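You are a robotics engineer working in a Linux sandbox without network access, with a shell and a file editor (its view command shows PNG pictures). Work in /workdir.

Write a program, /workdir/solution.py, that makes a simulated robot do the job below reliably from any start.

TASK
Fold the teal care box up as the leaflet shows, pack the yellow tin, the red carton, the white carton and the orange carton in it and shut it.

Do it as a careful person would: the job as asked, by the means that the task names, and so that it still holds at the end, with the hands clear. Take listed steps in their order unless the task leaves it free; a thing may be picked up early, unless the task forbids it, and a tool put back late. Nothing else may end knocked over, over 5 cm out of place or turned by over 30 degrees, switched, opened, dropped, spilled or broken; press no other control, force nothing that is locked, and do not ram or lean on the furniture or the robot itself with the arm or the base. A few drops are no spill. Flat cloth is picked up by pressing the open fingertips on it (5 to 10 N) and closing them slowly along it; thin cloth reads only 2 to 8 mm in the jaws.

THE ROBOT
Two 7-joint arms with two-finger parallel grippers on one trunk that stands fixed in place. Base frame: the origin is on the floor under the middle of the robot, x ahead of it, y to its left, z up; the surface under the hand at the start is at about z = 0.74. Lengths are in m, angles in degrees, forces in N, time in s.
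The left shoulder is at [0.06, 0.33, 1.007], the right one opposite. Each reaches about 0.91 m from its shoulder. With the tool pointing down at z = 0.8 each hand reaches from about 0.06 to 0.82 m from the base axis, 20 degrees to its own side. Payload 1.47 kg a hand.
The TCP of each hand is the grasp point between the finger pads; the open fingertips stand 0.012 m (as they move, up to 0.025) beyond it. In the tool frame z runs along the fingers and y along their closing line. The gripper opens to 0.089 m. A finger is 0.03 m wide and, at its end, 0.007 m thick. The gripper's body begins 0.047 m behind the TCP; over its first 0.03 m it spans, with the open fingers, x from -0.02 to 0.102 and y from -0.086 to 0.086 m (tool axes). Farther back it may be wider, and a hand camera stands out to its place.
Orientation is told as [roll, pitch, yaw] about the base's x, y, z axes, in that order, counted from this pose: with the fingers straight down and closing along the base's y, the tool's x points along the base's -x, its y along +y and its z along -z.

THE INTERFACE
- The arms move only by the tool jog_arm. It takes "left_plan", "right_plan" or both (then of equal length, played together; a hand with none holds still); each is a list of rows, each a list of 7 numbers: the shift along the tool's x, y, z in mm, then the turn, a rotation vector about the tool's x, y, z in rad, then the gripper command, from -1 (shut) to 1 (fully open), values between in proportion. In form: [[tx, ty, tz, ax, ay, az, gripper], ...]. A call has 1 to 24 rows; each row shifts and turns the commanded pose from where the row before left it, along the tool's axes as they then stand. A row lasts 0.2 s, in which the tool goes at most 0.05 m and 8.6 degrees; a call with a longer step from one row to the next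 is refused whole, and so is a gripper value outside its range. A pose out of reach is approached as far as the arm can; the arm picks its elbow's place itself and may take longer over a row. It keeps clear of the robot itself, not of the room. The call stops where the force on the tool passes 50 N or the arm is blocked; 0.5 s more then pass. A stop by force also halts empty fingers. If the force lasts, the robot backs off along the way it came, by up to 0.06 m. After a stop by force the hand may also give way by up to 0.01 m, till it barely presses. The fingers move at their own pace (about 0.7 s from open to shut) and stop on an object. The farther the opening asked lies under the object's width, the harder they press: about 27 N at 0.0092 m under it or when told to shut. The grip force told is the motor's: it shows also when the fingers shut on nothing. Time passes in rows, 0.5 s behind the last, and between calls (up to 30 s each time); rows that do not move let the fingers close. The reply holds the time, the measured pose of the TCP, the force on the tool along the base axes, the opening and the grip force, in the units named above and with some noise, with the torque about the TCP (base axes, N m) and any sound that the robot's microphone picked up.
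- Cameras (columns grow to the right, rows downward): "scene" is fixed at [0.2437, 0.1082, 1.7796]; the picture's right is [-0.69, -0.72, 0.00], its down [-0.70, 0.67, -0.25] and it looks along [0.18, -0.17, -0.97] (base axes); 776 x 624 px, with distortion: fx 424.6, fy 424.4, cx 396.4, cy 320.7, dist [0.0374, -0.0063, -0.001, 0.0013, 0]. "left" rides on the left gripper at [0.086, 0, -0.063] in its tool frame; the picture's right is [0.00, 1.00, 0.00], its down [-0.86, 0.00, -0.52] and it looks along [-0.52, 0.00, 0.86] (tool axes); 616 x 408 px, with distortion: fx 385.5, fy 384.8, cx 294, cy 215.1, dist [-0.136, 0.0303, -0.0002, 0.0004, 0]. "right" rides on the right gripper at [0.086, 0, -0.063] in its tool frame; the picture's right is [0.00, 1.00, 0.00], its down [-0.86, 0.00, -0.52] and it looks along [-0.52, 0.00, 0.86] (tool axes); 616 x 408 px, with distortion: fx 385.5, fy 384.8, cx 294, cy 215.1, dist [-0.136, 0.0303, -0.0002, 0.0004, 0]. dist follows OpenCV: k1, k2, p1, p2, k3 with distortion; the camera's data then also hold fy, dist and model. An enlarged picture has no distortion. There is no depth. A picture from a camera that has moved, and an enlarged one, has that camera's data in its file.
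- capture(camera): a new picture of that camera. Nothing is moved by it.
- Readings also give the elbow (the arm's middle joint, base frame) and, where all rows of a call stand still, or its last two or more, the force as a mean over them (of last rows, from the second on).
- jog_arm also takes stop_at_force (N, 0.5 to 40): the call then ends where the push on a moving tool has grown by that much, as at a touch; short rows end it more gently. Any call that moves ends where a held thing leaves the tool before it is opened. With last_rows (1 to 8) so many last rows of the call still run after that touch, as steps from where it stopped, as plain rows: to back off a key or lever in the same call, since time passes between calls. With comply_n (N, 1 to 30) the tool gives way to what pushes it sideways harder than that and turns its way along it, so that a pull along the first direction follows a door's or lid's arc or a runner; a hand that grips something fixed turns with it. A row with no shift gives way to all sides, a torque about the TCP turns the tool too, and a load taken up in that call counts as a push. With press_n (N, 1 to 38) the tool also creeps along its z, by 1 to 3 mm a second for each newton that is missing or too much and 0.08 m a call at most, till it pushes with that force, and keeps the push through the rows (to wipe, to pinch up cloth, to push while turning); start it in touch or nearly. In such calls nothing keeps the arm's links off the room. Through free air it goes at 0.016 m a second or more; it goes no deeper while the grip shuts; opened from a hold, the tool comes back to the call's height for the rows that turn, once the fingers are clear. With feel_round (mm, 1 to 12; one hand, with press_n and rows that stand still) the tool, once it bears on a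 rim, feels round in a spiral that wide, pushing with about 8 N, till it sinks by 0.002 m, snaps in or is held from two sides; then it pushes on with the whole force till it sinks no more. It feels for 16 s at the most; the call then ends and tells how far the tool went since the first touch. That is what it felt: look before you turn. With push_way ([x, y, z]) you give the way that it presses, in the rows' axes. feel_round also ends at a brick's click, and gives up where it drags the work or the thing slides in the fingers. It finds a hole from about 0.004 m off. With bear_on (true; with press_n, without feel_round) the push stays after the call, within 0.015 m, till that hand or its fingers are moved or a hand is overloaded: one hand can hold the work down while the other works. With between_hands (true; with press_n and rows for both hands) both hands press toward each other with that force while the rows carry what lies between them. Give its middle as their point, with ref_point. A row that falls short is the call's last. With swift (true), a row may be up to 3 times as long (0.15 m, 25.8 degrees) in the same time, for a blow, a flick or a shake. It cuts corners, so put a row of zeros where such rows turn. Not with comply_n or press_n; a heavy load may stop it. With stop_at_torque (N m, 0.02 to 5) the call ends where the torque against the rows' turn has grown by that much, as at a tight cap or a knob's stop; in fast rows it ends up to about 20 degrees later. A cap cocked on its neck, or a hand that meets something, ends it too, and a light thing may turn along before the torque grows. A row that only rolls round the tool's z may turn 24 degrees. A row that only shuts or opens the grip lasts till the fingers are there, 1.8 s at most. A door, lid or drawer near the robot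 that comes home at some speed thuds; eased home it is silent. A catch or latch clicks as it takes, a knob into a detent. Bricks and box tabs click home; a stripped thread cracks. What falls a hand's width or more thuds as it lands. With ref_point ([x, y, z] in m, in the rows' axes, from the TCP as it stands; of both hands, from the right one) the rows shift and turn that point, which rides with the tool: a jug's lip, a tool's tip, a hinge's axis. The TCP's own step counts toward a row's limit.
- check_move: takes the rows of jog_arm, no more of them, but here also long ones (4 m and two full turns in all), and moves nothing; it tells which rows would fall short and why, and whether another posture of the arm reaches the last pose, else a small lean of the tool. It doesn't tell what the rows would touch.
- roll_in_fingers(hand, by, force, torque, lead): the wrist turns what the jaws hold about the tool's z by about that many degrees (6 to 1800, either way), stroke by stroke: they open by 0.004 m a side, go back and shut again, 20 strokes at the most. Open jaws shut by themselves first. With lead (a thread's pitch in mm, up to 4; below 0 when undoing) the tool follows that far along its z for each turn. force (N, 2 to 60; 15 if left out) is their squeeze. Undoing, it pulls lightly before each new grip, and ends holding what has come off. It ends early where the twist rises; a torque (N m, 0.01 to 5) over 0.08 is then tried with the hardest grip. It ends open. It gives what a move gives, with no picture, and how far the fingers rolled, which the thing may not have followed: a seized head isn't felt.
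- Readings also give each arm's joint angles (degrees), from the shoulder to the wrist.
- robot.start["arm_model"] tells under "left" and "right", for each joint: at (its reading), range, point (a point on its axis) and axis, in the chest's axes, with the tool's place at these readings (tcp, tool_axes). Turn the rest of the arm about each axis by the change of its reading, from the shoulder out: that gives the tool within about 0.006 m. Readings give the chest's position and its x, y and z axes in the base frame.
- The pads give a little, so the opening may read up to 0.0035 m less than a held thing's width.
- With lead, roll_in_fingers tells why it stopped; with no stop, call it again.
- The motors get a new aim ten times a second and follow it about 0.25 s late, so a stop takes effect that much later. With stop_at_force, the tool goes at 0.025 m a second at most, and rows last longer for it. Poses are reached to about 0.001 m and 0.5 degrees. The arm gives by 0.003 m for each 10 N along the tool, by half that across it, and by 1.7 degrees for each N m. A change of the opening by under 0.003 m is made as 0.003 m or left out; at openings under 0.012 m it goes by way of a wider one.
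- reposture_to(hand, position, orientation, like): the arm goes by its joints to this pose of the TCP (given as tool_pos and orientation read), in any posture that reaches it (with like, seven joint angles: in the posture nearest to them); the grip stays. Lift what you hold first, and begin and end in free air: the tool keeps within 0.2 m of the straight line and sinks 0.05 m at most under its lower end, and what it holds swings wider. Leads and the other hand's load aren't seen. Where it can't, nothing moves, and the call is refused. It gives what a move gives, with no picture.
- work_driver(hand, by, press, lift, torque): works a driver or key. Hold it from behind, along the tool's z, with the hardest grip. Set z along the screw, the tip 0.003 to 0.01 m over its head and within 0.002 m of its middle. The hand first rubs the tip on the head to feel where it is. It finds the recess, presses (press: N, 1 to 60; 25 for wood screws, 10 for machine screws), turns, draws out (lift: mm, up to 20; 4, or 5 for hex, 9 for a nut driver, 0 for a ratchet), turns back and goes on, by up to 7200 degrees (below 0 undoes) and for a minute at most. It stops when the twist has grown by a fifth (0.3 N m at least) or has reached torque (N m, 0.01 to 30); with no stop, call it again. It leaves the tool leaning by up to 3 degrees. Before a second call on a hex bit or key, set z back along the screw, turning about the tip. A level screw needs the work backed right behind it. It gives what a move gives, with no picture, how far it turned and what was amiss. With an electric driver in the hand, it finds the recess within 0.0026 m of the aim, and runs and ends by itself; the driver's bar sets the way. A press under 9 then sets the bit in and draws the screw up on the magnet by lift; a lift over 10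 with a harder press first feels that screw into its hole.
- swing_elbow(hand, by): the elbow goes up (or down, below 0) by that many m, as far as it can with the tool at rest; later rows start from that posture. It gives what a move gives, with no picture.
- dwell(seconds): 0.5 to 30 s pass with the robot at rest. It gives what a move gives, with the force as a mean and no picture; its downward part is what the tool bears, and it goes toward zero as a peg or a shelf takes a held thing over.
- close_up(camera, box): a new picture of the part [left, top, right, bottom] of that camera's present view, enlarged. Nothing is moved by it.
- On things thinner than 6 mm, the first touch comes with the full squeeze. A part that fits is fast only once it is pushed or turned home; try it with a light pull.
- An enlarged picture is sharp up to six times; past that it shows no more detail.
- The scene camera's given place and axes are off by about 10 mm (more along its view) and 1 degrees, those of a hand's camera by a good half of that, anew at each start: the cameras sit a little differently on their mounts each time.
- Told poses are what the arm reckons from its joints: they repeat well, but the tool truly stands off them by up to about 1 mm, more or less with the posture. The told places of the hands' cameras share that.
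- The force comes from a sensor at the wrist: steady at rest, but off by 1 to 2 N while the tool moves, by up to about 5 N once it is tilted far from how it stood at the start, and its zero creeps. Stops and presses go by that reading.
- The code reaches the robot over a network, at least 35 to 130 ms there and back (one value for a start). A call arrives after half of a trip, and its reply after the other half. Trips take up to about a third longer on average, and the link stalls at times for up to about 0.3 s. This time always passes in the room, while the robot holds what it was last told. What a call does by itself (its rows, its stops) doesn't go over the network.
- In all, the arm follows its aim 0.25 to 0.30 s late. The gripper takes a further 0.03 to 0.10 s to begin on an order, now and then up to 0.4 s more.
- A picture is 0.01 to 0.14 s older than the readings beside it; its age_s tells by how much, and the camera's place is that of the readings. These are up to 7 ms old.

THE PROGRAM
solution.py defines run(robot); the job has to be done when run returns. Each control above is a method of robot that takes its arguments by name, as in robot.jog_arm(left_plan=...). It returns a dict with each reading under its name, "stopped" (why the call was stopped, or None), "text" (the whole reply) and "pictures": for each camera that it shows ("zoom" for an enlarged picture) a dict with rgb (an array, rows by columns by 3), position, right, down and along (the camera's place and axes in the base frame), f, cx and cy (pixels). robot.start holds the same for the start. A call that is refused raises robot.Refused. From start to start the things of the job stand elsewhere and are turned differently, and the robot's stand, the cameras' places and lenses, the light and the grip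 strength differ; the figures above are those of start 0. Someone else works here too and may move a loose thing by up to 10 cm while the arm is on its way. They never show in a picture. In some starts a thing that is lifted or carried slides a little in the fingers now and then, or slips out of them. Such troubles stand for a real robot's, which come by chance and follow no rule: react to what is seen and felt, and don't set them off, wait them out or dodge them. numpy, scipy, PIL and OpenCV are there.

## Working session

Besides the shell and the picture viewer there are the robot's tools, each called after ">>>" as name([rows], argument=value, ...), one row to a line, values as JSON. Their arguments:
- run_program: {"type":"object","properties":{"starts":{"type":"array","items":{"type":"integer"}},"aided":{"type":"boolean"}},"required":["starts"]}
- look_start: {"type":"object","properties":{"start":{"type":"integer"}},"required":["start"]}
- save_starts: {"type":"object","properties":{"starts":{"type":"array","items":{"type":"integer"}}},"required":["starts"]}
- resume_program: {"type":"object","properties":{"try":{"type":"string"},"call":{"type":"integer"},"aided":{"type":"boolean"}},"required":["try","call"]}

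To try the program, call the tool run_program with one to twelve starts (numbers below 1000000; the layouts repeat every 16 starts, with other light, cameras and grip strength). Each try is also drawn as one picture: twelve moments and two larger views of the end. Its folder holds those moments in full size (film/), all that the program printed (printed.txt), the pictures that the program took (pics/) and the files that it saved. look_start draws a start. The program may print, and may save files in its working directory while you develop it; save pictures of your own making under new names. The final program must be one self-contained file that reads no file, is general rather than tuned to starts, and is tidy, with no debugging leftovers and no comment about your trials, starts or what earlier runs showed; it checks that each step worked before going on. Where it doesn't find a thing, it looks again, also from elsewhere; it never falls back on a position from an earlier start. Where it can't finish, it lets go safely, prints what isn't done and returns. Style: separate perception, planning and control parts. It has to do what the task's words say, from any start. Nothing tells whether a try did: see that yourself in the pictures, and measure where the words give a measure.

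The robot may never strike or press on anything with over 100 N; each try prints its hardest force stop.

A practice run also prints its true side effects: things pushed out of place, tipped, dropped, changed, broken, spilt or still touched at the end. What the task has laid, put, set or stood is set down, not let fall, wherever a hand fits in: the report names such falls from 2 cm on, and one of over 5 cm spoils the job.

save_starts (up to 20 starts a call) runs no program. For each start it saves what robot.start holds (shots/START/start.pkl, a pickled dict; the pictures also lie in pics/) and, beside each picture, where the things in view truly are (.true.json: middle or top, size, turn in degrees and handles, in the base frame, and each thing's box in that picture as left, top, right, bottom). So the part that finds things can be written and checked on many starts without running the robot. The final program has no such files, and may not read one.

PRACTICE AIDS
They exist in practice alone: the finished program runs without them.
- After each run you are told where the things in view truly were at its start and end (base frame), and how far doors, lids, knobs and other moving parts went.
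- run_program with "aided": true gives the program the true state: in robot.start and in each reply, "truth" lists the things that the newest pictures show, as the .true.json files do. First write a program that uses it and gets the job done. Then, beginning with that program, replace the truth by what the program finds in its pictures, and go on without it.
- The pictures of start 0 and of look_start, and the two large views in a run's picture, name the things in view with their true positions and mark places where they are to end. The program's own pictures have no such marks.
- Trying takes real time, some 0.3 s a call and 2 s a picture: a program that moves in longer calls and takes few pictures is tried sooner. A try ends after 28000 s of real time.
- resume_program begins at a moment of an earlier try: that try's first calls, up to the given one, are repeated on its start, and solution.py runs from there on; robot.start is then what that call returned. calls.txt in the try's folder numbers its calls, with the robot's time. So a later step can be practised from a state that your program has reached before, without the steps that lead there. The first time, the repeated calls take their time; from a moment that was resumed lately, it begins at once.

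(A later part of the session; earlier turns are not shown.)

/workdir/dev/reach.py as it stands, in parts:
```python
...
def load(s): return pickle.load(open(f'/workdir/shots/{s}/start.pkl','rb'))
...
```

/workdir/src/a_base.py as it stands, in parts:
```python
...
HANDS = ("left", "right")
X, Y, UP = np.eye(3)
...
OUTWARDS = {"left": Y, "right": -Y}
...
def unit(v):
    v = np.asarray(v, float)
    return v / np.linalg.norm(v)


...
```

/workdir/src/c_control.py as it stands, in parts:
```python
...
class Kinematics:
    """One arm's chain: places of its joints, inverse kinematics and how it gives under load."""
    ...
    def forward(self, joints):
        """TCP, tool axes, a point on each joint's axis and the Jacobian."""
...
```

>>> run_program(starts=[19,16,25,24], aided=true)

```text
start 19: the program ran to its end; ended at 344 s after 186 calls; force stops 0; side effects: care dials is still touched; picture: runs/064_start19/film.png
truly, at the start (base frame, m): teal care box middle [0.612, -0.19, 0.741], turned 3.0 degrees; yellow tin middle [0.72, 0.224, 0.75], turned 55.0 degrees; teal care box inside top [0.612, -0.188, 0.743], turned 3.0 degrees; red carton middle [0.524, 0.265, 0.75], turned 102.0 degrees; white carton middle [0.505, -0.397, 0.749], turned 117.0 degrees; orange carton middle [0.712, -0.453, 0.75], turned 111.0 degrees; teal care box left front ear middle [0.491, -0.303, 0.741], turned to -0.0 degrees (shut 90.0, open 0.0); teal care box left side middle [0.485, -0.196, 0.741], turned to 0.0 degrees (shut 90.0, open 0.0); teal care box wall top middle [0.619, -0.326, 0.741], turned to -0.0 degrees (shut 90.0, open 0.0); teal care box inner wall middle [0.62, -0.354, 0.741], turned to -0.0 degrees (shut 90.0, open 0.0);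 teal care box front wall middle [0.617, -0.297, 0.741], turned to -0.0 degrees (shut 90.0, open 0.0); teal care box left lid wing middle [0.485, 0.017, 0.741], turned to 0.0 degrees (shut 90.0, open 0.0); teal care box left back ear middle [0.48, -0.089, 0.741], turned to 0.0 degrees (shut 90.0, open 0.0); teal care box lid middle [0.602, 0.019, 0.741], turned to 0.0 degrees (shut 90.0, open 0.0); teal care box lid flap middle [0.597, 0.117, 0.741], turned to 0.0 degrees (shut 90.0, open 0.0); teal care box back wall middle [0.607, -0.083, 0.741], turned to -0.0 degrees (shut 90.0, open 0.0)
truly, at the end (base frame, m): teal care box middle [0.568, -0.097, 0.741], turned 2.0 degrees; yellow tin middle [0.689, 0.339, 0.75], turned 55.0 degrees; teal care box inside top [0.568, -0.096, 0.743], turned 2.0 degrees; red carton middle [0.523, -0.126, 0.811], turned 2.0 degrees; white carton middle [0.53, -0.461, 0.749], turned 117.0 degrees; orange carton middle [0.712, -0.453, 0.75], turned 111.0 degrees; teal care box wall top middle [0.571, -0.176, 0.793], turned to 87.6 degrees (shut 90.0, open 0.0); teal care box left side middle [0.467, -0.101, 0.767], turned to 89.6 degrees (shut 90.0, open 0.0); teal care box inner wall middle [0.571, -0.172, 0.768], turned to 91.6 degrees (shut 90.0, open 0.0); teal care box front wall middle [0.571, -0.179, 0.767], turned to 89.4 degrees (shut 90.0, open 0.0); teal care box left back ear middle [0.492, -0.021, 0.767], turned to 88.9 degrees (shut 90.0, open 0.0); teal care box back wall middle [0.565, 0.007, 0.753], turned to 27.2 degrees (shut 90.0, open 0.0); teal care box right side middle [0.67, -0.094, 0.767], turned to 89.4 degrees (shut 90.0, open 0.0); teal care box right back ear middle [0.639, -0.017, 0.767], turned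 to 90.4 degrees (shut 90.0, open 0.0); teal care box left lid wing middle [0.465, 0.089, 0.818], turned to 91.2 degrees (shut 90.0, open 0.0); teal care box lid middle [0.561, 0.098, 0.799], turned to -0.7 degrees (shut 90.0, open 0.0)
truly, parts that move: teal care box left front ear turns from 90 (shut) to 0 (open) degrees: -0 at the start, -78.6 to 147 on the way, 89.6 at the end; teal care box left side turns from 90 (shut) to 0 (open) degrees: 0 at the start, 0 to 161.3 on the way, 89.6 at the end; teal care box wall top turns from 90 (shut) to 0 (open) degrees: -0 at the start, -0.2 to 106.7 on the way, 87.6 at the end; teal care box inner wall turns from 90 (shut) to 0 (open) degrees: -0 at the start, -0 to 110.3 on the way, 91.6 at the end; teal care box front wall turns from 90 (shut) to 0 (open) degrees: -0 at the start, -0.1 to 90.6 on the way, 89.4 at the end; teal care box left lid wing turns from 90 (shut) to 0 (open) degrees: 0 at the start, 0 to 172 on the way, 91.2 at the end; teal care box left back ear turns from 90 (shut) to 0 (open) degrees: 0 at the start, -78.6 to 172 on the way, 88.9 at the end; teal care box lid turns from 90 (shut) to 0 (open) degrees: 0 at the start, -0.7 to 0.2 on the way, -0.7 at the end

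start 16: the program ran to its end; ended at 233 s after 133 calls; force stops 1, the hardest at 54 N; side effects: care box is still touched; care box front is still touched; care box inner is still touched; picture: runs/064_start16/film.png
truly, at the start (base frame, m): teal care box middle [0.568, 0.122, 0.741], turned 160.0 degrees; yellow tin middle [0.351, 0.174, 0.75], turned -166.0 degrees; teal care box inside top [0.567, 0.12, 0.743], turned 160.0 degrees; red carton middle [0.415, 0.313, 0.75], turned -92.0 degrees; white carton middle [0.584, -0.296, 0.749], turned 168.0 degrees; orange carton middle [0.397, -0.336, 0.75], turned -147.0 degrees; teal care box right side middle [0.448, 0.164, 0.741], turned to 0.0 degrees (shut 90.0, open 0.0); teal care box right front ear middle [0.484, 0.265, 0.741], turned to -0.0 degrees (shut 90.0, open 0.0); teal care box lid flap middle [0.466, -0.168, 0.741], turned to 0.0 degrees (shut 90.0, open 0.0); teal care box right back ear middle [0.413, 0.063, 0.741], turned to 0.0 degrees (shut 90.0, open 0.0); teal care box lid middle [0.498, -0.076, 0.741], turned to 0.0 degrees (shut 90.0, open 0.0); teal care box right lid wing middle [0.387, -0.04, 0.741], turned to 0.0 degrees (shut 90.0, open 0.0); teal care box front wall middle [0.604, 0.223, 0.741], turned to -0.0 degrees (shut 90.0, open 0.0); teal care box back wall middle [0.532, 0.02, 0.741], turned to -0.0 degrees (shut 90.0, open 0.0); teal care box wall top middle [0.613, 0.25, 0.741], turned to -0.0 degrees (shut 90.0, open 0.0); teal care box left lid wing middle [0.607, -0.118, 0.741], turned to 0.0 degrees (shut 90.0, open 0.0)
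truly, at the end (base frame, m): teal care box middle [0.421, 0.069, 0.741], turned 180.0 degrees; yellow tin middle [0.51, 0.42, 0.75], turned -166.0 degrees; teal care box inside top [0.421, 0.067, 0.743], turned 180.0 degrees; red carton middle [0.38, 0.4, 0.75], turned -91.0 degrees; white carton middle [0.582, -0.361, 0.749], turned 168.0 degrees; orange carton middle [0.397, -0.336, 0.75], turned -147.0 degrees; teal care box wall top middle [0.421, 0.148, 0.796], turned to 11.9 degrees (shut 90.0, open 0.0); teal care box inner wall middle [0.421, 0.122, 0.796], turned to 82.2 degrees (shut 90.0, open 0.0); teal care box front wall middle [0.421, 0.149, 0.767], turned to 92.0 degrees (shut 90.0, open 0.0); teal care box back wall middle [0.42, -0.038, 0.741], turned to 0.0 degrees (shut 90.0, open 0.0); teal care box right back ear middle [0.342, -0.008, 0.772], turned to 91.3 degrees (shut 90.0, open 0.0); teal care box left back ear middle [0.498, -0.01, 0.772], turned to 89.2 degrees (shut 90.0, open 0.0); teal care box right front ear middle [0.344, 0.142, 0.772], turned to 99.9 degrees (shut 90.0, open 0.0); teal care box left front ear middle [0.499, 0.141, 0.772], turned to 100.1 degrees (shut 90.0, open 0.0); teal care box right side middle [0.315, 0.07, 0.767], turned to 79.5 degrees (shut 90.0, open 0.0); teal care box left side middle [0.527, 0.068, 0.767], turned to 79.6 degrees (shut 90.0, open 0.0)
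truly, parts that move: teal care box right side turns from 90 (shut) to 0 (open) degrees: 0 at the start, 0 to 162 on the way, 79.5 at the end; teal care box right front ear turns from 90 (shut) to 0 (open) degrees: -0 at the start, -78.9 to 149.6 on the way, 99.9 at the end; teal care box lid flap turns from 90 (shut) to 0 (open) degrees: 0 at the start, -0.1 to 0 on the way, -0 at the end; teal care box right back ear turns from 90 (shut) to 0 (open) degrees: 0 at the start, -78.8 to 172 on the way, 91.3 at the end; teal care box lid turns from 90 (shut) to 0 (open) degrees: 0 at the start, -0.3 to 0 on the way, -0.2 at the end; teal care box right lid wing turns from 90 (shut) to 0 (open) degrees: 0 at the start, 0 to 0.1 on the way, 0 at the end; teal care box front wall turns from 90 (shut) to 0 (open) degrees: -0 at the start, -0.1 to 92.3 on the way, 92 at the end; teal care box back wall turns from 90 (shut) to 0 (open) degrees: -0 at the start, -0 to 0.5 on the way, 0 at the end

start 25: the program ran to its end; ended at 98 s after 58 calls; force stops 1, the hardest at 54 N; side effects: care box is still touched; care box left side is still touched; picture: runs/064_start25/film.png
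truly, at the start (base frame, m): teal care box middle [0.392, -0.059, 0.741], turned 13.0 degrees; yellow tin middle [0.447, 0.395, 0.75], turned 1.0 degrees; teal care box inside top [0.391, -0.058, 0.743], turned 13.0 degrees; red carton middle [0.465, 0.306, 0.75], turned -135.0 degrees; white carton middle [0.415, -0.505, 0.749], turned 161.0 degrees; orange carton middle [0.557, -0.384, 0.75], turned -154.0 degrees; teal care box right lid wing middle [0.459, 0.174, 0.741], turned to 0.0 degrees (shut 90.0, open 0.0); teal care box lid middle [0.346, 0.145, 0.741], turned to -0.0 degrees (shut 90.0, open 0.0); teal care box right back ear middle [0.492, 0.073, 0.741], turned to 0.0 degrees (shut 90.0, open 0.0); teal care box back wall middle [0.368, 0.045, 0.741], turned to -0.0 degrees (shut 90.0, open 0.0); teal care box wall top middle [0.421, -0.192, 0.741], turned to -0.0 degrees (shut 90.0, open 0.0); teal care box front wall middle [0.415, -0.164, 0.741], turned to -0.0 degrees (shut 90.0, open 0.0); teal care box inner wall middle [0.428, -0.22, 0.741], turned to -0.0 degrees (shut 90.0, open 0.0); teal care box lid flap middle [0.324, 0.24, 0.741], turned to 0.0 degrees (shut 90.0, open 0.0); teal care box right front ear middle [0.539, -0.136, 0.741], turned to -0.0 degrees (shut 90.0, open 0.0); teal care box left front ear middle [0.291, -0.192, 0.741], turned to -0.0 degrees (shut 90.0, open 0.0)
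truly, at the end (base frame, m): teal care box middle [0.378, -0.05, 0.741], turned 1.0 degrees; yellow tin middle [0.447, 0.395, 0.75], turned 1.0 degrees; teal care box inside top [0.378, -0.049, 0.743], turned 1.0 degrees; red carton middle [0.57, 0.38, 0.75], turned -135.0 degrees; white carton middle [0.415, -0.505, 0.749], turned 161.0 degrees; orange carton middle [0.557, -0.384, 0.75], turned -154.0 degrees; teal care box left side middle [0.298, -0.052, 0.755], turned to 148.7 degrees (shut 90.0, open 0.0); teal care box back wall middle [0.376, 0.057, 0.742], turned to 0.1 degrees (shut 90.0, open 0.0); teal care box left front ear middle [0.29, -0.153, 0.77], turned to -37.8 degrees (shut 90.0, open 0.0); teal care box left back ear middle [0.287, 0.049, 0.77], turned to -37.9 degrees (shut 90.0, open 0.0); teal care box right side middle [0.482, -0.049, 0.767], turned to 82.9 degrees (shut 90.0, open 0.0); teal care box front wall middle [0.379, -0.158, 0.742], turned to 0.3 degrees (shut 90.0, open 0.0); teal care box right back ear middle [0.498, 0.053, 0.765], turned to -37.0 degrees (shut 90.0, open 0.0); teal care box wall top middle [0.38, -0.187, 0.742], turned to -0.3 degrees (shut 90.0, open 0.0); teal care box lid middle [0.374, 0.159, 0.742], turned to -0.2 degrees (shut 90.0, open 0.0); teal care box inner wall middle [0.38, -0.215, 0.742], turned to 0.3 degrees (shut 90.0, open 0.0)
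truly, parts that move: teal care box right lid wing turns from 90 (shut) to 0 (open) degrees: 0 at the start, 0 to 0.1 on the way, 0.1 at the end; teal care box lid turns from 90 (shut) to 0 (open) degrees: -0 at the start, -0.3 to -0 on the way, -0.2 at the end; teal care box right back ear turns from 90 (shut) to 0 (open) degrees: 0 at the start, -77.9 to 0.1 on the way, -37 at the end; teal care box back wall turns from 90 (shut) to 0 (open) degrees: -0 at the start, -0 to 0.3 on the way, 0.1 at the end; teal care box wall top turns from 90 (shut) to 0 (open) degrees: -0 at the start, -0.3 to -0 on the way, -0.3 at the end; teal care box front wall turns from 90 (shut) to 0 (open) degrees: -0 at the start, -0 to 0.3 on the way, 0.3 at the end; teal care box inner wall turns from 90 (shut) to 0 (open) degrees: -0 at the start, -0 to 0.3 on the way, 0.3 at the end; teal care box lid flap turns from 90 (shut) to 0 (open) degrees: 0 at the start, -0.1 to 0 on the way, -0 at the end

start 24: the program ran to its end; ended at 324 s after 173 calls; force stops 0; side effects: care dials is still touched; picture: runs/064_start24/film.png
truly, at the start (base frame, m): teal care box middle [0.653, -0.052, 0.741], turned 37.0 degrees; yellow tin middle [0.666, 0.373, 0.75], turned -1.0 degrees; teal care box inside top [0.652, -0.05, 0.743], turned 37.0 degrees; red carton middle [0.699, 0.24, 0.75], turned -119.0 degrees; white carton middle [0.593, -0.441, 0.749], turned 72.0 degrees; orange carton middle [0.7, -0.377, 0.75], turned 34.0 degrees; teal care box lid flap middle [0.469, 0.194, 0.741], turned to 0.0 degrees (shut 90.0, open 0.0); teal care box lid middle [0.528, 0.116, 0.741], turned to 0.0 degrees (shut 90.0, open 0.0); teal care box left lid wing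 middle [0.432, 0.049, 0.741], turned to 0.0 degrees (shut 90.0, open 0.0); teal care box right lid wing middle [0.619, 0.188, 0.741], turned to 0.0 degrees (shut 90.0, open 0.0); teal care box back wall middle [0.588, 0.034, 0.741], turned to -0.0 degrees (shut 90.0, open 0.0); teal care box left back ear middle [0.487, -0.042, 0.741], turned to 0.0 degrees (shut 90.0, open 0.0); teal care box left side middle [0.551, -0.128, 0.741], turned to 0.0 degrees (shut 90.0, open 0.0); teal care box right back ear middle [0.691, 0.11, 0.741], turned to 0.0 degrees (shut 90.0, open 0.0); teal care box left front ear middle [0.615, -0.214, 0.741], turned to -0.0 degrees (shut 90.0, open 0.0); teal care box right side middle [0.755, 0.024, 0.741], turned to 0.0 degrees (shut 90.0, open 0.0)
truly, at the end (base frame, m): teal care box middle [0.569, -0.096, 0.741], turned 0.0 degrees; yellow tin middle [0.666, 0.373, 0.75], turned -1.0 degrees; teal care box inside top [0.569, -0.094, 0.743], turned 0.0 degrees; red carton middle [0.524, -0.125, 0.81], turned 179.0 degrees; orange carton middle [0.7, -0.377, 0.75], turned 34.0 degrees; teal care box wall top middle [0.569, -0.174, 0.793], turned to 82.1 degrees (shut 90.0, open 0.0); teal care box inner wall middle [0.569, -0.171, 0.768], turned to 97.0 degrees (shut 90.0, open 0.0); teal care box left side middle [0.467, -0.096, 0.767], turned to 89.6 degrees (shut 90.0, open 0.0); teal care box front wall middle [0.569, -0.178, 0.767], turned to 89.5 degrees (shut 90.0, open 0.0); teal care box left back ear middle [0.495, -0.017, 0.767], turned to 88.7 degrees (shut 90.0, open 0.0); teal care box back wall middle [0.568, 0.008, 0.753], turned to 27.3 degrees (shut 90.0, open 0.0); teal care box right side middle [0.67, -0.096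, 0.767], turned to 89.5 degrees (shut 90.0, open 0.0); teal care box right back ear middle [0.642, -0.018, 0.767], turned to 90.4 degrees (shut 90.0, open 0.0); teal care box left lid wing middle [0.472, 0.093, 0.818], turned to 91.3 degrees (shut 90.0, open 0.0); teal care box lid middle [0.568, 0.1, 0.799], turned to -0.7 degrees (shut 90.0, open 0.0); teal care box right lid wing middle [0.665, 0.094, 0.818], turned to 91.4 degrees (shut 90.0, open 0.0)
truly, parts that move: teal care box lid flap turns from 90 (shut) to 0 (open) degrees: 0 at the start, -0.1 to 101.1 on the way, 49.3 at the end; teal care box lid turns from 90 (shut) to 0 (open) degrees: 0 at the start, -0.7 to 0.2 on the way, -0.7 at the end; teal care box left lid wing turns from 90 (shut) to 0 (open) degrees: 0 at the start, 0 to 172 on the way, 91.3 at the end; teal care box right lid wing turns from 90 (shut) to 0 (open) degrees: 0 at the start, 0 to 172 on the way, 91.4 at the end; teal care box back wall turns from 90 (shut) to 0 (open) degrees: -0 at the start, -0.2 to 88.4 on the way, 27.3 at the end; teal care box left back ear turns from 90 (shut) to 0 (open) degrees: 0 at the start, -78.9 to 172 on the way, 88.7 at the end; teal care box left side turns from 90 (shut) to 0 (open) degrees: 0 at the start, 0 to 161.4 on the way, 89.6 at the end; teal care box right back ear turns from 90 (shut) to 0 (open) degrees: 0 at the start, -76.6 to 172 on the way, 90.4 at the end
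```

```bash
cd /workdir; cat > dev/lg <<'E'
#!/bin/bash
# lg RUN pattern|-tail
f=$(ls -d /workdir/runs/$1*/log.txt | head -1); shift
if [[ $1 == -* ]]; then tail $1 $f; else grep -E "$1" $f; fi | sed -e 's/-0\.0/0/g; s/\.0\([] ]\)/\1/g' | cut -c1-${W:-200}
E
chmod +x dev/lg; dev/lg 064_start19 -14; echo; dev/lg 064_start25 -22 | head -15; echo;  dev/lg 064_start16 -30 | head -22; for s in 19 24 25 16; do dev/lg 064_start$s 'drag.* d\[|ck s2'; done
```

```text
                         ~~~~~^^^^^
  File "solution.py", line 1536, in steps
    step(); checkpoint(job,f's{i+1}')
    ~~~~^^
  File "solution.py", line 1385, in pack
    self.put_in(item, grasp, slot(item, column, row))
    ~~~~~~~~~~~^^^^^^^^^^^^^^^^^^^^^^^^^^^^^^^^^^^^^^
  File "solution.py", line 1368, in put_in
    self.find_box(TRAY, {self.other(hand): self.watch(self.other(hand))})
    ~~~~~~~~~~~~~^^^^^^^^^^^^^^^^^^^^^^^^^^^^^^^^^^^^^^^^^^^^^^^^^^^^^^^^
  File "solution.py", line 954, in find_box
    raise Trouble("lost sight of the box")
<run_path>.Trouble: lost sight of the box


49 75s prise<stand_up |F [92.1 -10.1 36.9] F[12.2 -0.8 4.7] w89 | rs=42 d[-2 -1] -1
50 78s stand_up<fold_sides |F [52 -9 45] F[3.3 0.3 2.4] w89 | rs=96
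51 79s stand_up<fold_sides |F [102.8 -10.2 63.5] F[-0.3 -0.3 -0.1] w89 | rs=46
52 83s press_over<fold_sides |F [69.6 -9.8 25.6] F[9.8 -2.9 20.1] w0 | rbe=-23 rfe=-23 rs=146 d[0 -1] -1
53 84s press_over<fold_sides |F [64.5 -9.7 15.6] F[8.3 -1.3 20.1] w0 | rbe=-78 rfe=-78 rs=161
54 86s press_over<fold_sides |F [134 -10.2 60] F[-0.1 -0.2 0] w0 | rbe=-37 rfe=-37 rs=83
55 90s stand_up<fold_sides |F [-116.9 -9.7 1.3] F[0.1 0.2 0.1] w89 |
56 93s stand_up<fold_sides |F [-52.4 -10.1 48.8] F[-3.9 -1.9 1.6] w89 | ls=99
57 94s stand_up<fold_sides |F [-102.8 -9.4 63.4] F[-0.2 0 -0.2] w89 | ls=48 d[1 -1] -1
58 98s press_over<fold_sides! |F [-63.7 -8.9 25] F[-0.4 -1 5.2] w0 | lbe=-38 lfe=-38 ls=149 d[5 0] 0
   ! ['stopped in row 16 (right hand): the force on the tool passed its limit at 54 N (the readings are from after the stop); the commanded pose is now the measured one']
2], [fold.moment / radius, press * 0.7]))
                           ^^^^^^^^^^^^^^^^^^^^^^^^^^^^^^^^^^^^^^^^^^^^^^^^^^^^^^^^^^^^^^^^^^^^^^^^^^^^^^^^^^^^^^^^
                for angle in arc(55, last - 8, 12)])
                ^^^^^^^^^^^^^^^^^^^^^^^^^^^^^^^^^^^^

== ck s4 call 116 t 206.6
117 208s meet_edge<prise |F [-1.4 -150.8 5.8] F[0 0 0.2] w89 | d[1 1] 0
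118 210s meet_edge<prise |F [-1.4 -150.5 1.8] F[-1.4 -0.9 4.9] w89 |
119 211s meet_edge<prise |F [-0.8 -142.9 2] F[0.4 -8.8 4.6] w89 |
120 213s prise<crease_roll |F [-2.1 -117.9 46.2] F[0.8 -10.1 8.6] w89 | iw=35 wt=23 d[1 2] 0
121 214s crease_roll<fold_front |F [-2.2 -152.1 12.3] F[-0.1 -0.2 -0.1] w89 | iw=12 wt=6
122 218s crease_roll<fold_front |F [-1.1 -85.7 26.8] F[0.6 -3.9 1.7] w51 | fw=6 iw=112 wt=23
123 219s crease_roll<fold_front |F [-0.7 -140.3 57.5] F[-0.2 0 0.1] w89 | fw=1 iw=55 wt=9
124 221s raise_front<fold_front |F [-1.2 -120.5 24.6] F[0.1 0 -0.1] w89 | d[1 1] 0
125 222s raise_front<fold_front |F [-0.8 -101.3 23.6] F[-1.6 -10.8 6.1] w89 |
126 225s raise_front<fold_front |F [-1.7 -51.6 64] F[0.2 -4.2 0.5] w89 | fw=74 lfe=85 ls=75 rfe=85 rs=76 d[2 4] 0
127 226s steer<roll_inner |F [0.1 -62.6 78.2] F[-0.5 -4 -1.5] w86 | fw=84 lfe=88 rfe=88 d[1 0] 0
128 227s steer<roll_inner |F [0.7 -73.2 61.8] F[0.4 -2.8 0.8] w48 |
129 229s steer<roll_inner |F [0 -68.4 55.4] F[1.4 -2 1.5] w49 | iw=64 wt=11
130 230s steer<roll_inner |F [-0.2 -66.2 51.7] F[0 -0.6 3.7] w52 | iw=72 lfe=90 wt=13
131 231s steer<roll_inner |F [-0.1 -62.5 48] F[-3.3 1.6 12.7] w54 | fw=90 iw=78 lfe=98 ls=77 rfe=96 wt=9
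132 232s steer<roll_inner |F [0.6 -60.8 44.9] F[-9 0.1 27.8] w54 | fw=92 iw=81 lfe=102 ls=79 rfe=100 rs=79 wt=11
133 233s steer<roll_inner! |F [2.5 -56.8 46.9] F[-1.4 -2.3 7.1] w48 | iw=82 lfe=100 wt=12 d[3 2] 0
   ! ['stopped in row 2 (left hand): the force on the tool passed its limit at 54 N (the readings are from after the stop); the commanded pose is now the measured one']
^^^^^^^^^^^^^^^^^^^^^^^^^^^^^^^^^^^^^^^^^^^^^^^^^^^^^^^^^^^^
  File "solution.py", line 605, in steer
    self.move(hand, Pose(pose.position + give, pose.axes, pose.opening), step=10)
54 77s drag<straighten |L [-32.2 413.3 2.4] F[1.2 -5.9 13.5] w0 |F [-56.3 -55.3 3.3] F[1.6 -3.8 12.4] w0 | d[-40 94] -3
== ck s2 call 58 t 81.5
32 49s drag<straighten |L [111 181.2 2.9] F[0.5 6.1 14.1] w0 |F [-172.1 -67.3 2.2] F[4.5 -3.2 12.4] w0 | d[-81 -1] -33
33 49s drag<straighten |L [111.7 175.8 3.1] F[-0.6 6.3 14] w0 |F [-178.7 -64.6 2.5] F[4.5 -3.2 12.2] w0 | d[-85 -1] -35
38 56s drag<straighten |L [1.5 304.5 6.9] F[-0.1 0 -0.3] w0 |F [-0.1 -165.7 7] F[0.4 0.1 -0.2] w0 | d[1 1] 0
40 59s drag<straighten |L [-6.5 316 2.9] F[2.9 -5.3 13.8] w0 |F [-28.7 -153.5 2.4] F[4.5 -1.9 12.1] w0 | d[-15 10] -2
== ck s2 call 44 t 62.9
32 46s drag<straighten |L [54.1 309.4 2.6] F[-5.6 0.8 12.1] w0 |F [-61.2 -145 3.1] F[5.9 -2.8 14.3] w0 | d[-9 10] -11
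33 48s drag<straighten |L [54 308.5 60.4] F[-0.6 0 -0.1] w0 |F [-60.9 -144.9 59.8] F[-0.2 -0.1 -0.1] w0 | d[-9 9] -11
37 53s drag<straighten |L [-0.2 304.1 6.9] F[-0.2 -0.1 -0.1] w0 |F [0.4 -165.1 7.9] F[-0.2 -0.4 -0.1] w0 | d[0 -1] 0
39 56s drag<straighten |L [-2.3 304.9 2.8] F[3 -1.1 13.3] w0 |F [-17.1 -163.5 2.9] F[6.7 -1.3 16] w0 | d[-7 0] -1
== ck s2 call 43 t 60.4
52 71s drag<straighten |F [-0.3 -164.5 7.1] F[0 -0.2 -0.1] w0 |L [-0.6 305.4 7.8] F[-0.2 0.1 -0.1] w0 | d[1 -1] -1
54 77s drag<straighten |F [-154.8 -77.1 2.3] F[4.2 -1.8 11.6] w0 |L [-21.8 372.9 2.5] F[0.9 -3.6 12.8] w0 | d[-84 64] 12
55 79s drag<straighten |F [-200.9 -49.7 2.2] F[4.7 -2.6 12.9] w0 |L [-28.5 388.1 2.5] F[1.6 -4.2 13] w0 | d[-111 82] 16
56 81s drag<straighten |F [-200.6 -49.4 60.3] F[-0.1 0 -0.1] w0 |L [-29.3 388.7 60.3] F[0 0 -0.1] w0 | d[-111 84] 16
60 86s drag<straighten |F [0.2 -165.3 7.6] F[-0.1 -0.2 0.1] w0 |L [-0.2 305.9 7.9] F[0 0 -0.1] w0 | d[1 1] 0
62 89s drag<straighten |F [-30.2 -157.6 2.3] F[4.8 -1.2 12] w0 |L [3.6 312.9 2.7] F[-3.6 -2.7 13.4] w0 | d[-10 6] 2
67 96s drag<straighten |F [0.2 -164.9 6.3] F[0.1 -0.1 0] w0 |L [0.4 305.1 7.6] F[0 0.2 0.2] w0 | d[1 0] 0
69 99s drag<straighten |F [-9.3 -166.1 2] F[5.3 1.6 13.8] w0 |L [-1.3 303.9 2.7] F[2.5 3 10.3] w0 | d[-3 -1] 1
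70 101s drag<straighten |F [-10.1 -165.6 59] F[0 -0.2 -0.3] w0 |L [-1.3 304.6 61.2] F[-0.2 -0.1 -0.3] w0 | d[-4 -1] 1
== ck s2 call 73 t 103.1
```

```bash
cd /workdir; for s in 19 24; do dev/lg 064_start$s 'press_over<fold_sides|crease_roll|raise_front|roll_inner|seat|click' | cut -d' ' -f1,3- | sed 's/<[a-z_]*//'; echo; done; python3 - <<'E'
import pickle,numpy as np
for r,ns in (('064_start25',range(51,59)),):
    L=pickle.load(open(f'runs/{r}/log.pkl','rb'))
    for e in L:
        s=e[3]
        if e[0] in ns: print(e[0],s['time'],s['right_joint angles'],s['right_tool_pos'],'| L',s['left_ft_force'])
E
```

```text
67 press_over |F [70.6 -10 26.7] F[12.7 1.2 15.4] w0 | rbe=-20 rfe=-20 rs=145 d[0 0] 0
68 press_over |F [64.8 -10 16.3] F[8.3 0.1 18.3] w0 | rbe=-75 rfe=-75 rs=161
69 press_over |F [135 -10 60.6] F[0 -0.1 0.1] w0 | rbe=-36 rfe=-36 rs=82
73 press_over |F [-65.1 -9.5 24.5] F[-14 -2.4 21.9] w0 | lbe=-30 lfe=-30 ls=149 d[2 1] 0
74 press_over |F [-60.9 -9.6 16.1] F[-9.3 -0.5 20.8] w0 | lbe=-79 lfe=-79 ls=161
75 press_over |F [-133.6 -9.8 60.8] F[0.1 -0.3 0.1] w0 | lbe=-37 lfe=-37 ls=83
105 prise |F [-0.1 -118.1 47.9] F[-0.8 -10.2 8.2] w89 | iw=27 wt=31 d[0 1] 0
106 crease_roll |F [0.6 -151.9 13.1] F[0 -0.1 0] w89 | iw=7 wt=9
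107 crease_roll |F [1.2 -84.2 28.1] F[0.2 -3.3 2.3] w51 | fw=3 iw=24 rfe=77 wt=107
108 crease_roll |F [1.3 -140.6 59] F[0.1 -0.2 0] w88 | fw=1 iw=11 rfe=75 wt=52
109 raise_front |F [0.6 -120.5 25.3] F[-0.2 -0.4 1] w88 | d[0 0] 0
110 raise_front |F [0.9 -96.5 24.9] F[-0.9 -5.1 5] w89 | wt=53
111 raise_front |F [0.9 -51.7 65.5] F[-0.1 -4.5 2.3] w89 | fw=78 lfe=86 ls=77 rfe=86 rs=75 wt=51
112 steer |F [0.4 -63.2 77.4] F[1.1 -4.4 -0.2] w86 | fw=83 lfe=90 rfe=92 wt=48 d[-1 -1] 0
113 steer |F [-0.9 -71.1 62.4] F[0.4 -3.1 2.3] w48 | fw=87 lfe=94 rfe=95 rs=76 wt=44
114 steer |F [-0.1 -68.1 55.7] F[-1.7 -1.9 2.7] w49 | fw=85 iw=13 ls=79 rs=78 wt=56
115 steer |F [1.4 -67.6 51.2] F[0.3 -1.1 3.9] w52 | iw=16 lfe=96 ls=81 rfe=98 rs=81 wt=64
116 steer |F [0.1 -64.1 43.8] F[0.9 -1.1 2.7] w52 | fw=87 iw=19 lfe=98 ls=86 rfe=100 rs=86 wt=73
117 steer |F [-1.1 -62.5 34.4] F[0.3 -0.6 2.7] w49 | lfe=90 ls=89 rfe=90 rs=89 wt=89
118 steer |F [-0.6 -62.2 25.3] F[-0.7 0.7 4.3] w47 | iw=25 wt=97
119 steer |F [1.2 -64.1 14.2] F[-0.3 1.6 4.3] w40 | fw=88 iw=43
120 steer |F [0.5 -68.8 8.8] F[1 -1.7 5.1] w34 | iw=56
121 roll_inner |F [0.2 -66.8 7.7] F[-2.4 -4.5 2.5] w40 | fw=90 iw=50 d[0 -1] 0
122 roll_inner |F [0.6 -74.2 8.1] F[-3.3 -13.5 5] w22 | iw=94 lfe=92 rfe=92 wt=74 d[0 0] 0
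123 roll_inner |F [1 -77.7 9.2] F[-2 -10.1 3.3] w10 | iw=110 lfe=90 rfe=90 wt=70 d[1 0] 0
124 seat_tabs |F [0.9 -77.5 8.6] F[-0.7 -0.9 17.9] w9 | iw=108 wt=73
125 seat_tabs |F [1.8 -76.7 9.8] F[-0.2 0.1 0.1] w36 | iw=102 wt=77
126 seat_tabs |F [1.5 -76.2 68.9] F[-0.1 -0.1 0.2] w0 |
127 seat_tabs |F [1.2 -75.8 54.2] F[0.5 0.3 19.9] w0 | iw=92 wt=88
  ! ['heard: click, click']
128 seat_tabs |F [0.8 -76.4 75.3] F[0.1 0.1 0.4] w0 |

53 press_over |F [69.1 -9.5 26.2] F[11.4 0.8 16.2] w0 | rbe=-21 rfe=-21 rs=146 d[1 0] 0
54 press_over |F [63.4 -9.5 15.8] F[9.6 0.9 17] w0 | rbe=-77 rfe=-77 rs=161
55 press_over |F [134.2 -10.2 60.3] F[0.5 0.3 -0.1] w0 | rbe=-36 rfe=-36 rs=82
59 press_over |F [-66.5 -10.6 23.6] F[-15.4 -4.2 21.7] w0 | lbe=-30 lfe=-30 ls=149 d[2 1] 0
60 press_over |F [-62.6 -10.9 15.1] F[-11.5 -1.6 21.5] w0 | lbe=-79 lfe=-79 ls=161
61 press_over |F [-133.6 -9.9 60.4] F[0.5 0.2 0] w0 | lbe=-37 lfe=-37 ls=84
91 prise |F [0.4 -117.2 47] F[-0.5 -9.6 7.5] w89 | iw=29 wt=30 d[2 2] 0
92 crease_roll |F [0.7 -152.9 12.7] F[0.5 0.3 -0.2] w89 | iw=9 wt=9
93 crease_roll |F [1.5 -84.1 28.1] F[2.1 -1.9 2.9] w50 | iw=30 wt=101
94 crease_roll |F [1.3 -139.5 57.9] F[0.1 0 0.1] w89 | iw=14 wt=49
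95 raise_front |F [0.9 -120.9 25.6] F[0.7 0 -0.5] w89 | d[2 1] 0
96 raise_front |F [1 -96 23.9] F[1.1 -2.9 3.4] w89 |
97 raise_front |F [1.5 -52.5 67.7] F[-0.1 -4.1 4.6] w89 | fw=82 lfe=91 ls=76 rfe=92 rs=74 wt=51
98 steer |F [-0.5 -61.7 75.3] F[1.3 -3.5 0.6] w86 | fw=86 lfe=94 rfe=96 wt=46
99 steer |F [-0.9 -72.2 61.1] F[1.2 -2.7 0.9] w49 | lfe=92 rfe=92 rs=76 wt=42
100 steer |F [0.2 -68.4 56.3] F[1.5 -2.1 -0.1] w48 | fw=83 iw=15 ls=79 rs=78 wt=54
101 steer |F [0.6 -65.8 51] F[0.8 -0.8 2.3] w52 | fw=86 iw=20 lfe=97 ls=81 rfe=98 rs=80 wt=58
102 steer |F [0.7 -64.3 44.8] F[1.5 -0.7 4.4] w52 | fw=87 iw=25 lfe=100 ls=84 rfe=102 rs=84 wt=64
103 steer |F [-0.6 -64.5 33.7] F[2.3 -0.1 2.3] w49 | lfe=89 ls=88 rfe=89 rs=88 wt=85
104 steer |F [-1 -61.7 24.7] F[-0.6 0.3 2.3] w46 | fw=90 iw=27 ls=90 rs=90 wt=96
105 steer |F [0.6 -64.8 14.8] F[0.1 1.7 4.6] w39 | iw=43 wt=98
106 steer |F [0.4 -67.4 7.5] F[0.6 1.1 4.4] w34 | iw=55
107 roll_inner |F [0.3 -66 6.7] F[-0.8 -3 1.7] w38 | iw=51
108 roll_inner |F [1.3 -77.2 7.4] F[-3.2 -15.3 4.4] w12 | iw=110 wt=70 d[3 2] 0
109 roll_inner |F [1.4 -76 8.4] F[3.2 -1.2 -1.3] w10 |
110 seat_tabs |F [1.2 -76 7.6] F[2 1.7 13.3] w9 |
111 seat_tabs |F [2.3 -75.4 8.7] F[0.5 0.5 -0.1] w36 | iw=103 wt=76
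112 seat_tabs |F [1 -76.8 68.2] F[0.7 0.3 -0.2] w0 |
113 seat_tabs |F [1.4 -76.9 53.5] F[3.3 0.6 17.5] w0 | iw=97 wt=82
  ! ['heard: click, click']
114 seat_tabs |F [0.9 -77.2 75.2] F[0.6 0.2 0] w0 |

51 79.0 [27.4, 19.4, 5.2, 118.2, 0.2, 45.3, 121.3] [0.4779, -0.0584, 0.8159] | L [-3.7, 1.4, 31.8]
52 82.9 [31.3, 16.1, 4.1, 129.3, -2.5, 33.9, 126.6] [0.4417, -0.0587, 0.7902] | L [-3.5, 1.4, 31.5]
53 84.2 [31.5, 16.9, 4.1, 130.4, -2.5, 32.1, 126.8] [0.4367, -0.0586, 0.7802] | L [-3.5, 1.5, 31.3]
54 86.1 [28.5, 20.7, 3.0, 115.1, -1.4, 44.2, 121.5] [0.5064, -0.0581, 0.8246] | L [-3.6, 1.5, 32.1]
55 89.8 [-37.1, -14.2, 103.3, 162.2, 15.1, 10.0, 141.6] [0.2529, -0.0612, 0.7535] | L [-4.3, 1.7, 33.2]
56 92.9 [-26.9, -13.7, 80.7, 155.3, 11.5, 20.2, 133.1] [0.3175, -0.0607, 0.801] | L [-2.7, 0.5, 30.6]
57 94.2 [-5.6, -18.8, 63.2, 155.6, 25.6, 33.4, 124.4] [0.2688, -0.0608, 0.8158] | L [-2.9, 0.9, 31.1]
58 98.3 [-25.5, 4.6, 71.7, 149.5, -9.5, 29.7, 143.6] [0.3094, -0.0596, 0.7896] | L [0.6, -0.1, 0.4]
```

```bash
cd /workdir; cat > dev/sw.py <<'E'
import pickle,sys,glob,numpy as np
exec(''.join(open(f).read() for f in sorted(glob.glob('/workdir/src/*.py'))))
def swivel(ch,q,hand):
    P=ch.forward(np.radians(q))[2]; s,e,w=P[1],P[3],P[5]; a=unit(w-s); up=unit(UP-a*(a@UP)); side=np.cross(up,a)*OUTWARDS[hand][1]
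    return np.degrees(np.arctan2((e-s)@side,(e-s)@up)),np.linalg.norm(w-s)
if __name__=='__main__':
  st=pickle.load(open('/workdir/shots/0/start.pkl','rb'))
  for r in sys.argv[1:]:
    L=pickle.load(open(f'/workdir/runs/{r}/log.pkl','rb'))
    for h in HANDS:
        ch=Kinematics(st,h); last=None; o=[]
        for e in L:
            q=e[3][h+'_joint angles']
            if last is None or np.abs(np.array(q)-last).max()>25:
                sv,d=swivel(ch,q,h); o.append(f'{e[0]}:{sv:.0f}/{d:.2f}/j2 {q[1]:.0f} j3 {q[2]:.0f} j6 {q[5]:.0f} j7 {q[6]:.0f}'); last=np.array(q)
        print(r,h,' | '.join(o))
E
python3 dev/sw.py 064_start16 064_start19
```

```text
064_start16 left 1:14/0.47/j2 -23 j3 -22 j6 91 j7 -166 | 2:10/0.37/j2 -35 j3 -11 j6 49 j7 1 | 7:0/0.51/j2 0 j3 4 j6 79 j7 19 | 10:-0/0.49/j2 -1 j3 6 j6 81 j7 112 | 16:1/0.30/j2 -15 j3 -5 j6 47 j7 93 | 25:47/0.25/j2 -68 j3 -25 j6 56 j7 8 | 27:0/0.28/j2 -20 j3 -0 j6 47 j7 58 | 32:-5/0.38/j2 17 j3 -16 j6 33 j7 12 | 36:18/0.31/j2 -36 j3 -22 j6 37 j7 -5 | 49:-3/0.32/j2 -23 j3 6 j6 30 j7 27 | 52:-4/0.50/j2 35 j3 -7 j6 47 j7 -30 | 54:-1/0.32/j2 10 j3 -6 j6 27 j7 -15 | 57:-21/0.26/j2 -47 j3 20 j6 41 j7 32 | 60:-1/0.32/j2 8 j3 -6 j6 28 j7 -15 | 64:-21/0.26/j2 -47 j3 20 j6 41 j7 33 | 67:-1/0.30/j2 6 j3 -6 j6 26 j7 -11 | 71:-19/0.26/j2 -46 j3 19 j6 41 j7 34 | 76:18/0.47/j2 37 j3 32 j6 45 j7 133 | 85:-8/0.23/j2 -8 j3 113 j6 8 j7 152 | 86:-1/0.28/j2 -2 j3 63 j6 20 j7 148 | 87:-10/0.27/j2 -12 j3 55 j6 31 j7 126 | 88:5/0.31/j2 7 j3 53 j6 30 j7 138 | 90:-16/0.27/j2 -19 j3 56 j6 39 j7 119 | 91:-17/0.22/j2 -46 j3 19 j6 32 j7 33 | 93:-5/0.21/j2 -11 j3 25 j6 20 j7 78 | 96:8/0.39/j2 20 j3 23 j6 30 j7 101 | 99:6/0.31/j2 11 j3 31 j6 22 j7 68 | 115:-25/0.22/j2 -48 j3 28 j6 32 j7 25 | 117:2/0.29/j2 8 j3 15 j6 22 j7 11 | 122:3/0.34/j2 8 j3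 18 j6 37 j7 42 | 123:-0/0.30/j2 -2 j3 13 j6 32 j7 11 | 124:1/0.30/j2 7 j3 8 j6 34 j7 -42 | 128:1/0.32/j2 11 j3 4 j6 60 j7 -61 | 131:1/0.31/j2 3 j3 11 j6 34 j7 -31
064_start16 right 1:42/0.47/j2 -36 j3 -44 j6 97 j7 -150 | 3:10/0.37/j2 -35 j3 -11 j6 49 j7 1 | 7:0/0.51/j2 0 j3 3 j6 79 j7 20 | 10:-0/0.49/j2 -2 j3 6 j6 81 j7 112 | 38:1/0.46/j2 16 j3 5 j6 52 j7 16 | 47:-0/0.35/j2 -21 j3 0 j6 32 j7 -7 | 49:-11/0.37/j2 -16 j3 36 j6 32 j7 39 | 52:5/0.33/j2 13 j3 23 j6 20 j7 30 | 54:3/0.29/j2 7 j3 28 j6 22 j7 0 | 57:-47/0.27/j2 -56 j3 41 j6 46 j7 11 | 60:3/0.28/j2 5 j3 36 j6 22 j7 -1 | 64:-50/0.27/j2 -58 j3 43 j6 47 j7 8 | 67:4/0.29/j2 6 j3 38 j6 24 j7 -3 | 71:-53/0.27/j2 -60 j3 45 j6 48 j7 7 | 74:-36/0.40/j2 -41 j3 116 j6 51 j7 68 | 101:-47/0.29/j2 -49 j3 60 j6 37 j7 21 | 103:-44/0.31/j2 -44 j3 96 j6 50 j7 78 | 107:-39/0.45/j2 -47 j3 120 j6 61 j7 64 | 111:-54/0.30/j2 -54 j3 63 j6 41 j7 15 | 113:-37/0.38/j2 -41 j3 114 j6 54 j7 62
064_start19 left 1:12/0.45/j2 -28 j3 -14 j6 92 j7 -168 | 2:10/0.37/j2 -35 j3 -10 j6 49 j7 1 | 7:0/0.51/j2 0 j3 4 j6 79 j7 19 | 10:-0/0.49/j2 -2 j3 6 j6 81 j7 112 | 16:0/0.41/j2 6 j3 2 j6 49 j7 111 | 25:11/0.31/j2 -32 j3 -15 j6 35 j7 8 | 27:-6/0.60/j2 45 j3 -9 j6 69 j7 36 | 36:0/0.44/j2 -2 j3 -9 j6 31 j7 -2 | 49:1/0.45/j2 4 j3 12 j6 38 j7 54 | 52:7/0.48/j2 34 j3 13 j6 36 j7 17 | 56:-7/0.37/j2 -14 j3 26 j6 30 j7 36 | 59:19/0.50/j2 43 j3 29 j6 27 j7 112 | 86:0/0.40/j2 0 j3 29 j6 31 j7 61 | 88:9/0.41/j2 24 j3 23 j6 23 j7 124 | 92:22/0.57/j2 54 j3 27 j6 39 j7 106 | 96:0/0.40/j2 0 j3 30 j6 30 j7 62 | 98:20/0.49/j2 42 j3 31 j6 25 j7 105 | 129:-4/0.37/j2 -6 j3 32 j6 25 j7 51 | 133:14/0.44/j2 31 j3 28 j6 29 j7 92 | 141:-8/0.32/j2 -15 j3 28 j6 19 j7 26 | 143:21/0.58/j2 54 j3 26 j6 60 j7 122 | 152:8/0.35/j2 19 j3 23 j6 18 j7 158 | 157:7/0.36/j2 10 j3 42 j6 38 j7 130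 | 158:23/0.45/j2 36 j3 42 j6 39 j7 37 | 164:-20/0.32/j2 -22 j3 56 j6 20 j7 7 | 166:29/0.46/j2 41 j3 47 j6 36 j7 38 | 169:24/0.58/j2 45 j3 34 j6 89 j7 56 | 170:21/0.52/j2 26 j3 50 j6 67 j7 42 | 171:7/0.53/j2 9 j3 38 j6 74 j7 108 | 174:3/0.41/j2 6 j3 26 j6 49 j7 104 | 179:32/0.63/j2 65 j3 35 j6 75 j7 38 | 180:32/0.58/j2 51 j3 42 j6 66 j7 64
064_start19 right 1:-40/0.47/j2 -36 j3 43 j6 96 j7 160 | 3:10/0.37/j2 -35 j3 -11 j6 49 j7 1 | 7:0/0.51/j2 0 j3 4 j6 79 j7 20 | 10:-0/0.49/j2 -2 j3 6 j6 81 j7 112 | 38:-0/0.39/j2 3 j3 -7 j6 48 j7 54 | 47:12/0.33/j2 -28 j3 -20 j6 35 j7 -19 | 49:-1/0.37/j2 -12 j3 2 j6 26 j7 11 | 52:-2/0.49/j2 34 j3 -3 j6 45 j7 -21 | 56:-3/0.35/j2 -16 j3 9 j6 30 j7 31 | 61:7/0.60/j2 56 j3 8 j6 61 j7 112 | 70:1/0.34/j2 16 j3 3 j6 14 j7 145 | 75:2/0.37/j2 7 j3 16 j6 39 j7 123 | 76:-0/0.33/j2 -12 j3 2 j6 21 j7 34 | 78:1/0.34/j2 12 j3 5 j6 26 j7 80 | 81:2/0.54/j2 41 j3 3 j6 48 j7 92 | 100:-2/0.33/j2 -12 j3 9 j6 20 j7 31 | 102:2/0.44/j2 28 j3 4 j6 34 j7 4 | 109:7/0.45/j2 29 j3 15 j6 41 j7 -27 | 118:4/0.45/j2 26 j3 8 j6 36 j7 -1 | 129:0/0.33/j2 -12 j3 -1 j6 22 j7 35 | 135:-9/0.46/j2 32 j3 -17 j6 63 j7 -47 | 137:-4/0.49/j2 21 j3 -11 j6 55 j7 -18 | 168:-8/0.48/j2 25 j3 -19 j6 47 j7 4 | 171:-8/0.52/j2 10 j3 -41 j6 79 j7 82 | 183:-22/0.62/j2 29 j3 -38 j6 104 j7 83 | 185:-2/0.56/j2 3 j3 -39 j6 96 j7 89
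```

```bash
cd /workdir; cat dev/mont.py; ls runs/064_start19/pics/*.png | tail -12; dev/lg 064_start19 '^(16[4-9]|1[78][0-9]) '; python3 - <<'E'
import glob,cv2,numpy as np
f=sorted(glob.glob('/workdir/runs/064_start19/pics/*.png'))[-6:]
ims=[cv2.resize(cv2.imread(x),(462,306)) for x in f]
cv2.imwrite('/tmp/a.png',np.vstack([np.hstack(ims[:3]),np.hstack(ims[3:])]))
E
```

```text
import sys,glob,os
from PIL import Image,ImageDraw
# usage: mont.py run pattern cols width [indices]
run=sorted(glob.glob('/workdir/runs/*'),key=lambda s:int(os.path.basename(s).split('_')[0]))[int(sys.argv[1])] if sys.argv[1].startswith('-') else glob.glob('/workdir/runs/'+sys.argv[1]+'*')[0]
f=sorted(glob.glob(run+'/'+sys.argv[2]))
cols=int(sys.argv[3]);w=int(sys.argv[4])
if len(sys.argv)>5:
    a=sys.argv[5]
    f=f[slice(*[int(x) if x else None for x in a.split(':')])] if ':' in a else [f[int(i)] for i in a.split(',')]
ims=[Image.open(x).convert('RGB') for x in f]
ims=[i.resize((w,int(i.height*w/i.width)),Image.LANCZOS) for i in ims]
h=max(i.height for i in ims);rows=(len(ims)+cols-1)//cols
W=Image.new('RGB',(w*min(cols,len(ims)),h*rows))
for k,i in enumerate(ims):
    ImageDraw.Draw(i).text((3,3),os.path.basename(f[k]),fill=(255,255,0))
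    W.paste(i,((k%cols)*w,(k//cols)*h))
W.save('/tmp/a.png');print(run,len(f),W.size)
runs/064_start19/pics/120_left.png
runs/064_start19/pics/126_right.png
runs/064_start19/pics/159_left.png
runs/064_start19/pics/160_right.png
runs/064_start19/pics/172_left.png
runs/064_start19/pics/198_left.png
runs/064_start19/pics/206_left.png
runs/064_start19/pics/207_right.png
runs/064_start19/pics/209_left.png
runs/064_start19/pics/217_right.png
runs/064_start19/pics/219_right.png
runs/064_start19/pics/221_right.png
164 309s look<fold_lid_edges |L [-36.8 289.9 210.5] F[-0.1 -0.1 0.3] w89 |
166 310s hold<lower_tray |L [-0.1 218.6 7.4] F[-0.1 -0.1 0.5] w0 |
167 312s hold<lower_tray |L [-1.1 220.2 3] F[-1.4 1.3 7.8] w0 |
168 314s lower_tray |F [0.4 19 79.3] F[-0.4 0.2 0.3] w0 |
169 317s lower_tray |L [-0.5 180.4 97.2] F[-0.2 -0.3 0] w0 |F [1.5 -17.4 6.8] F[-0.1 -0.2 0.3] w0 | d[1 -1] 0
170 319s lower_tray |L [-1.3 179.4 175.1] F[-0.4 0 0.1] w0 |F [1.5 -17.3 80.8] F[-0.2 -0.1 0.3] w0 |
171 323s look<find_box |L [-2.8 228.8 315.5] F[-0.1 0 0.2] w89 |F [2.5 -190.7 283.8] F[-0.1 -0.4 0.3] w89 | bw=27
174 326s look<take |L [-28.6 435.6 128.7] F[-0.2 -0.2 0.1] w89 | d[2 -1] -1
176 327s take<pack |L [-29.1 435.3 33.6] F[-0.1 0.1 0.2] w68 |
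177 329s feel<take |L [-29.1 435.2 11.2] F[-0.3 -0.3 -0.2] w68 |
178 330s take<pack |L [-29.1 435.5 6.8] F[-0.3 -0.2 0.6] w42 |
179 336s carry<put_in |L [137.7 130.2 54.1] F[-0.2 0.1 -0.3] w42 |
180 338s carry<put_in |L [-45.7 -29.7 68.4] F[-0.1 0 -0.2] w42 | d[-1 -2] 0
181 339s look<find_box |F [3.4 -189.6 283.8] F[-0.3 -0.2 0.3] w89 |
183 341s look<find_box |F [52.5 -191.2 383] F[-0.2 -0.2 0.4] w89 |
185 344s look<find_box |F [-46.2 -188.4 404.6] F[-0.2 -0.1 0.7] w89 |
```

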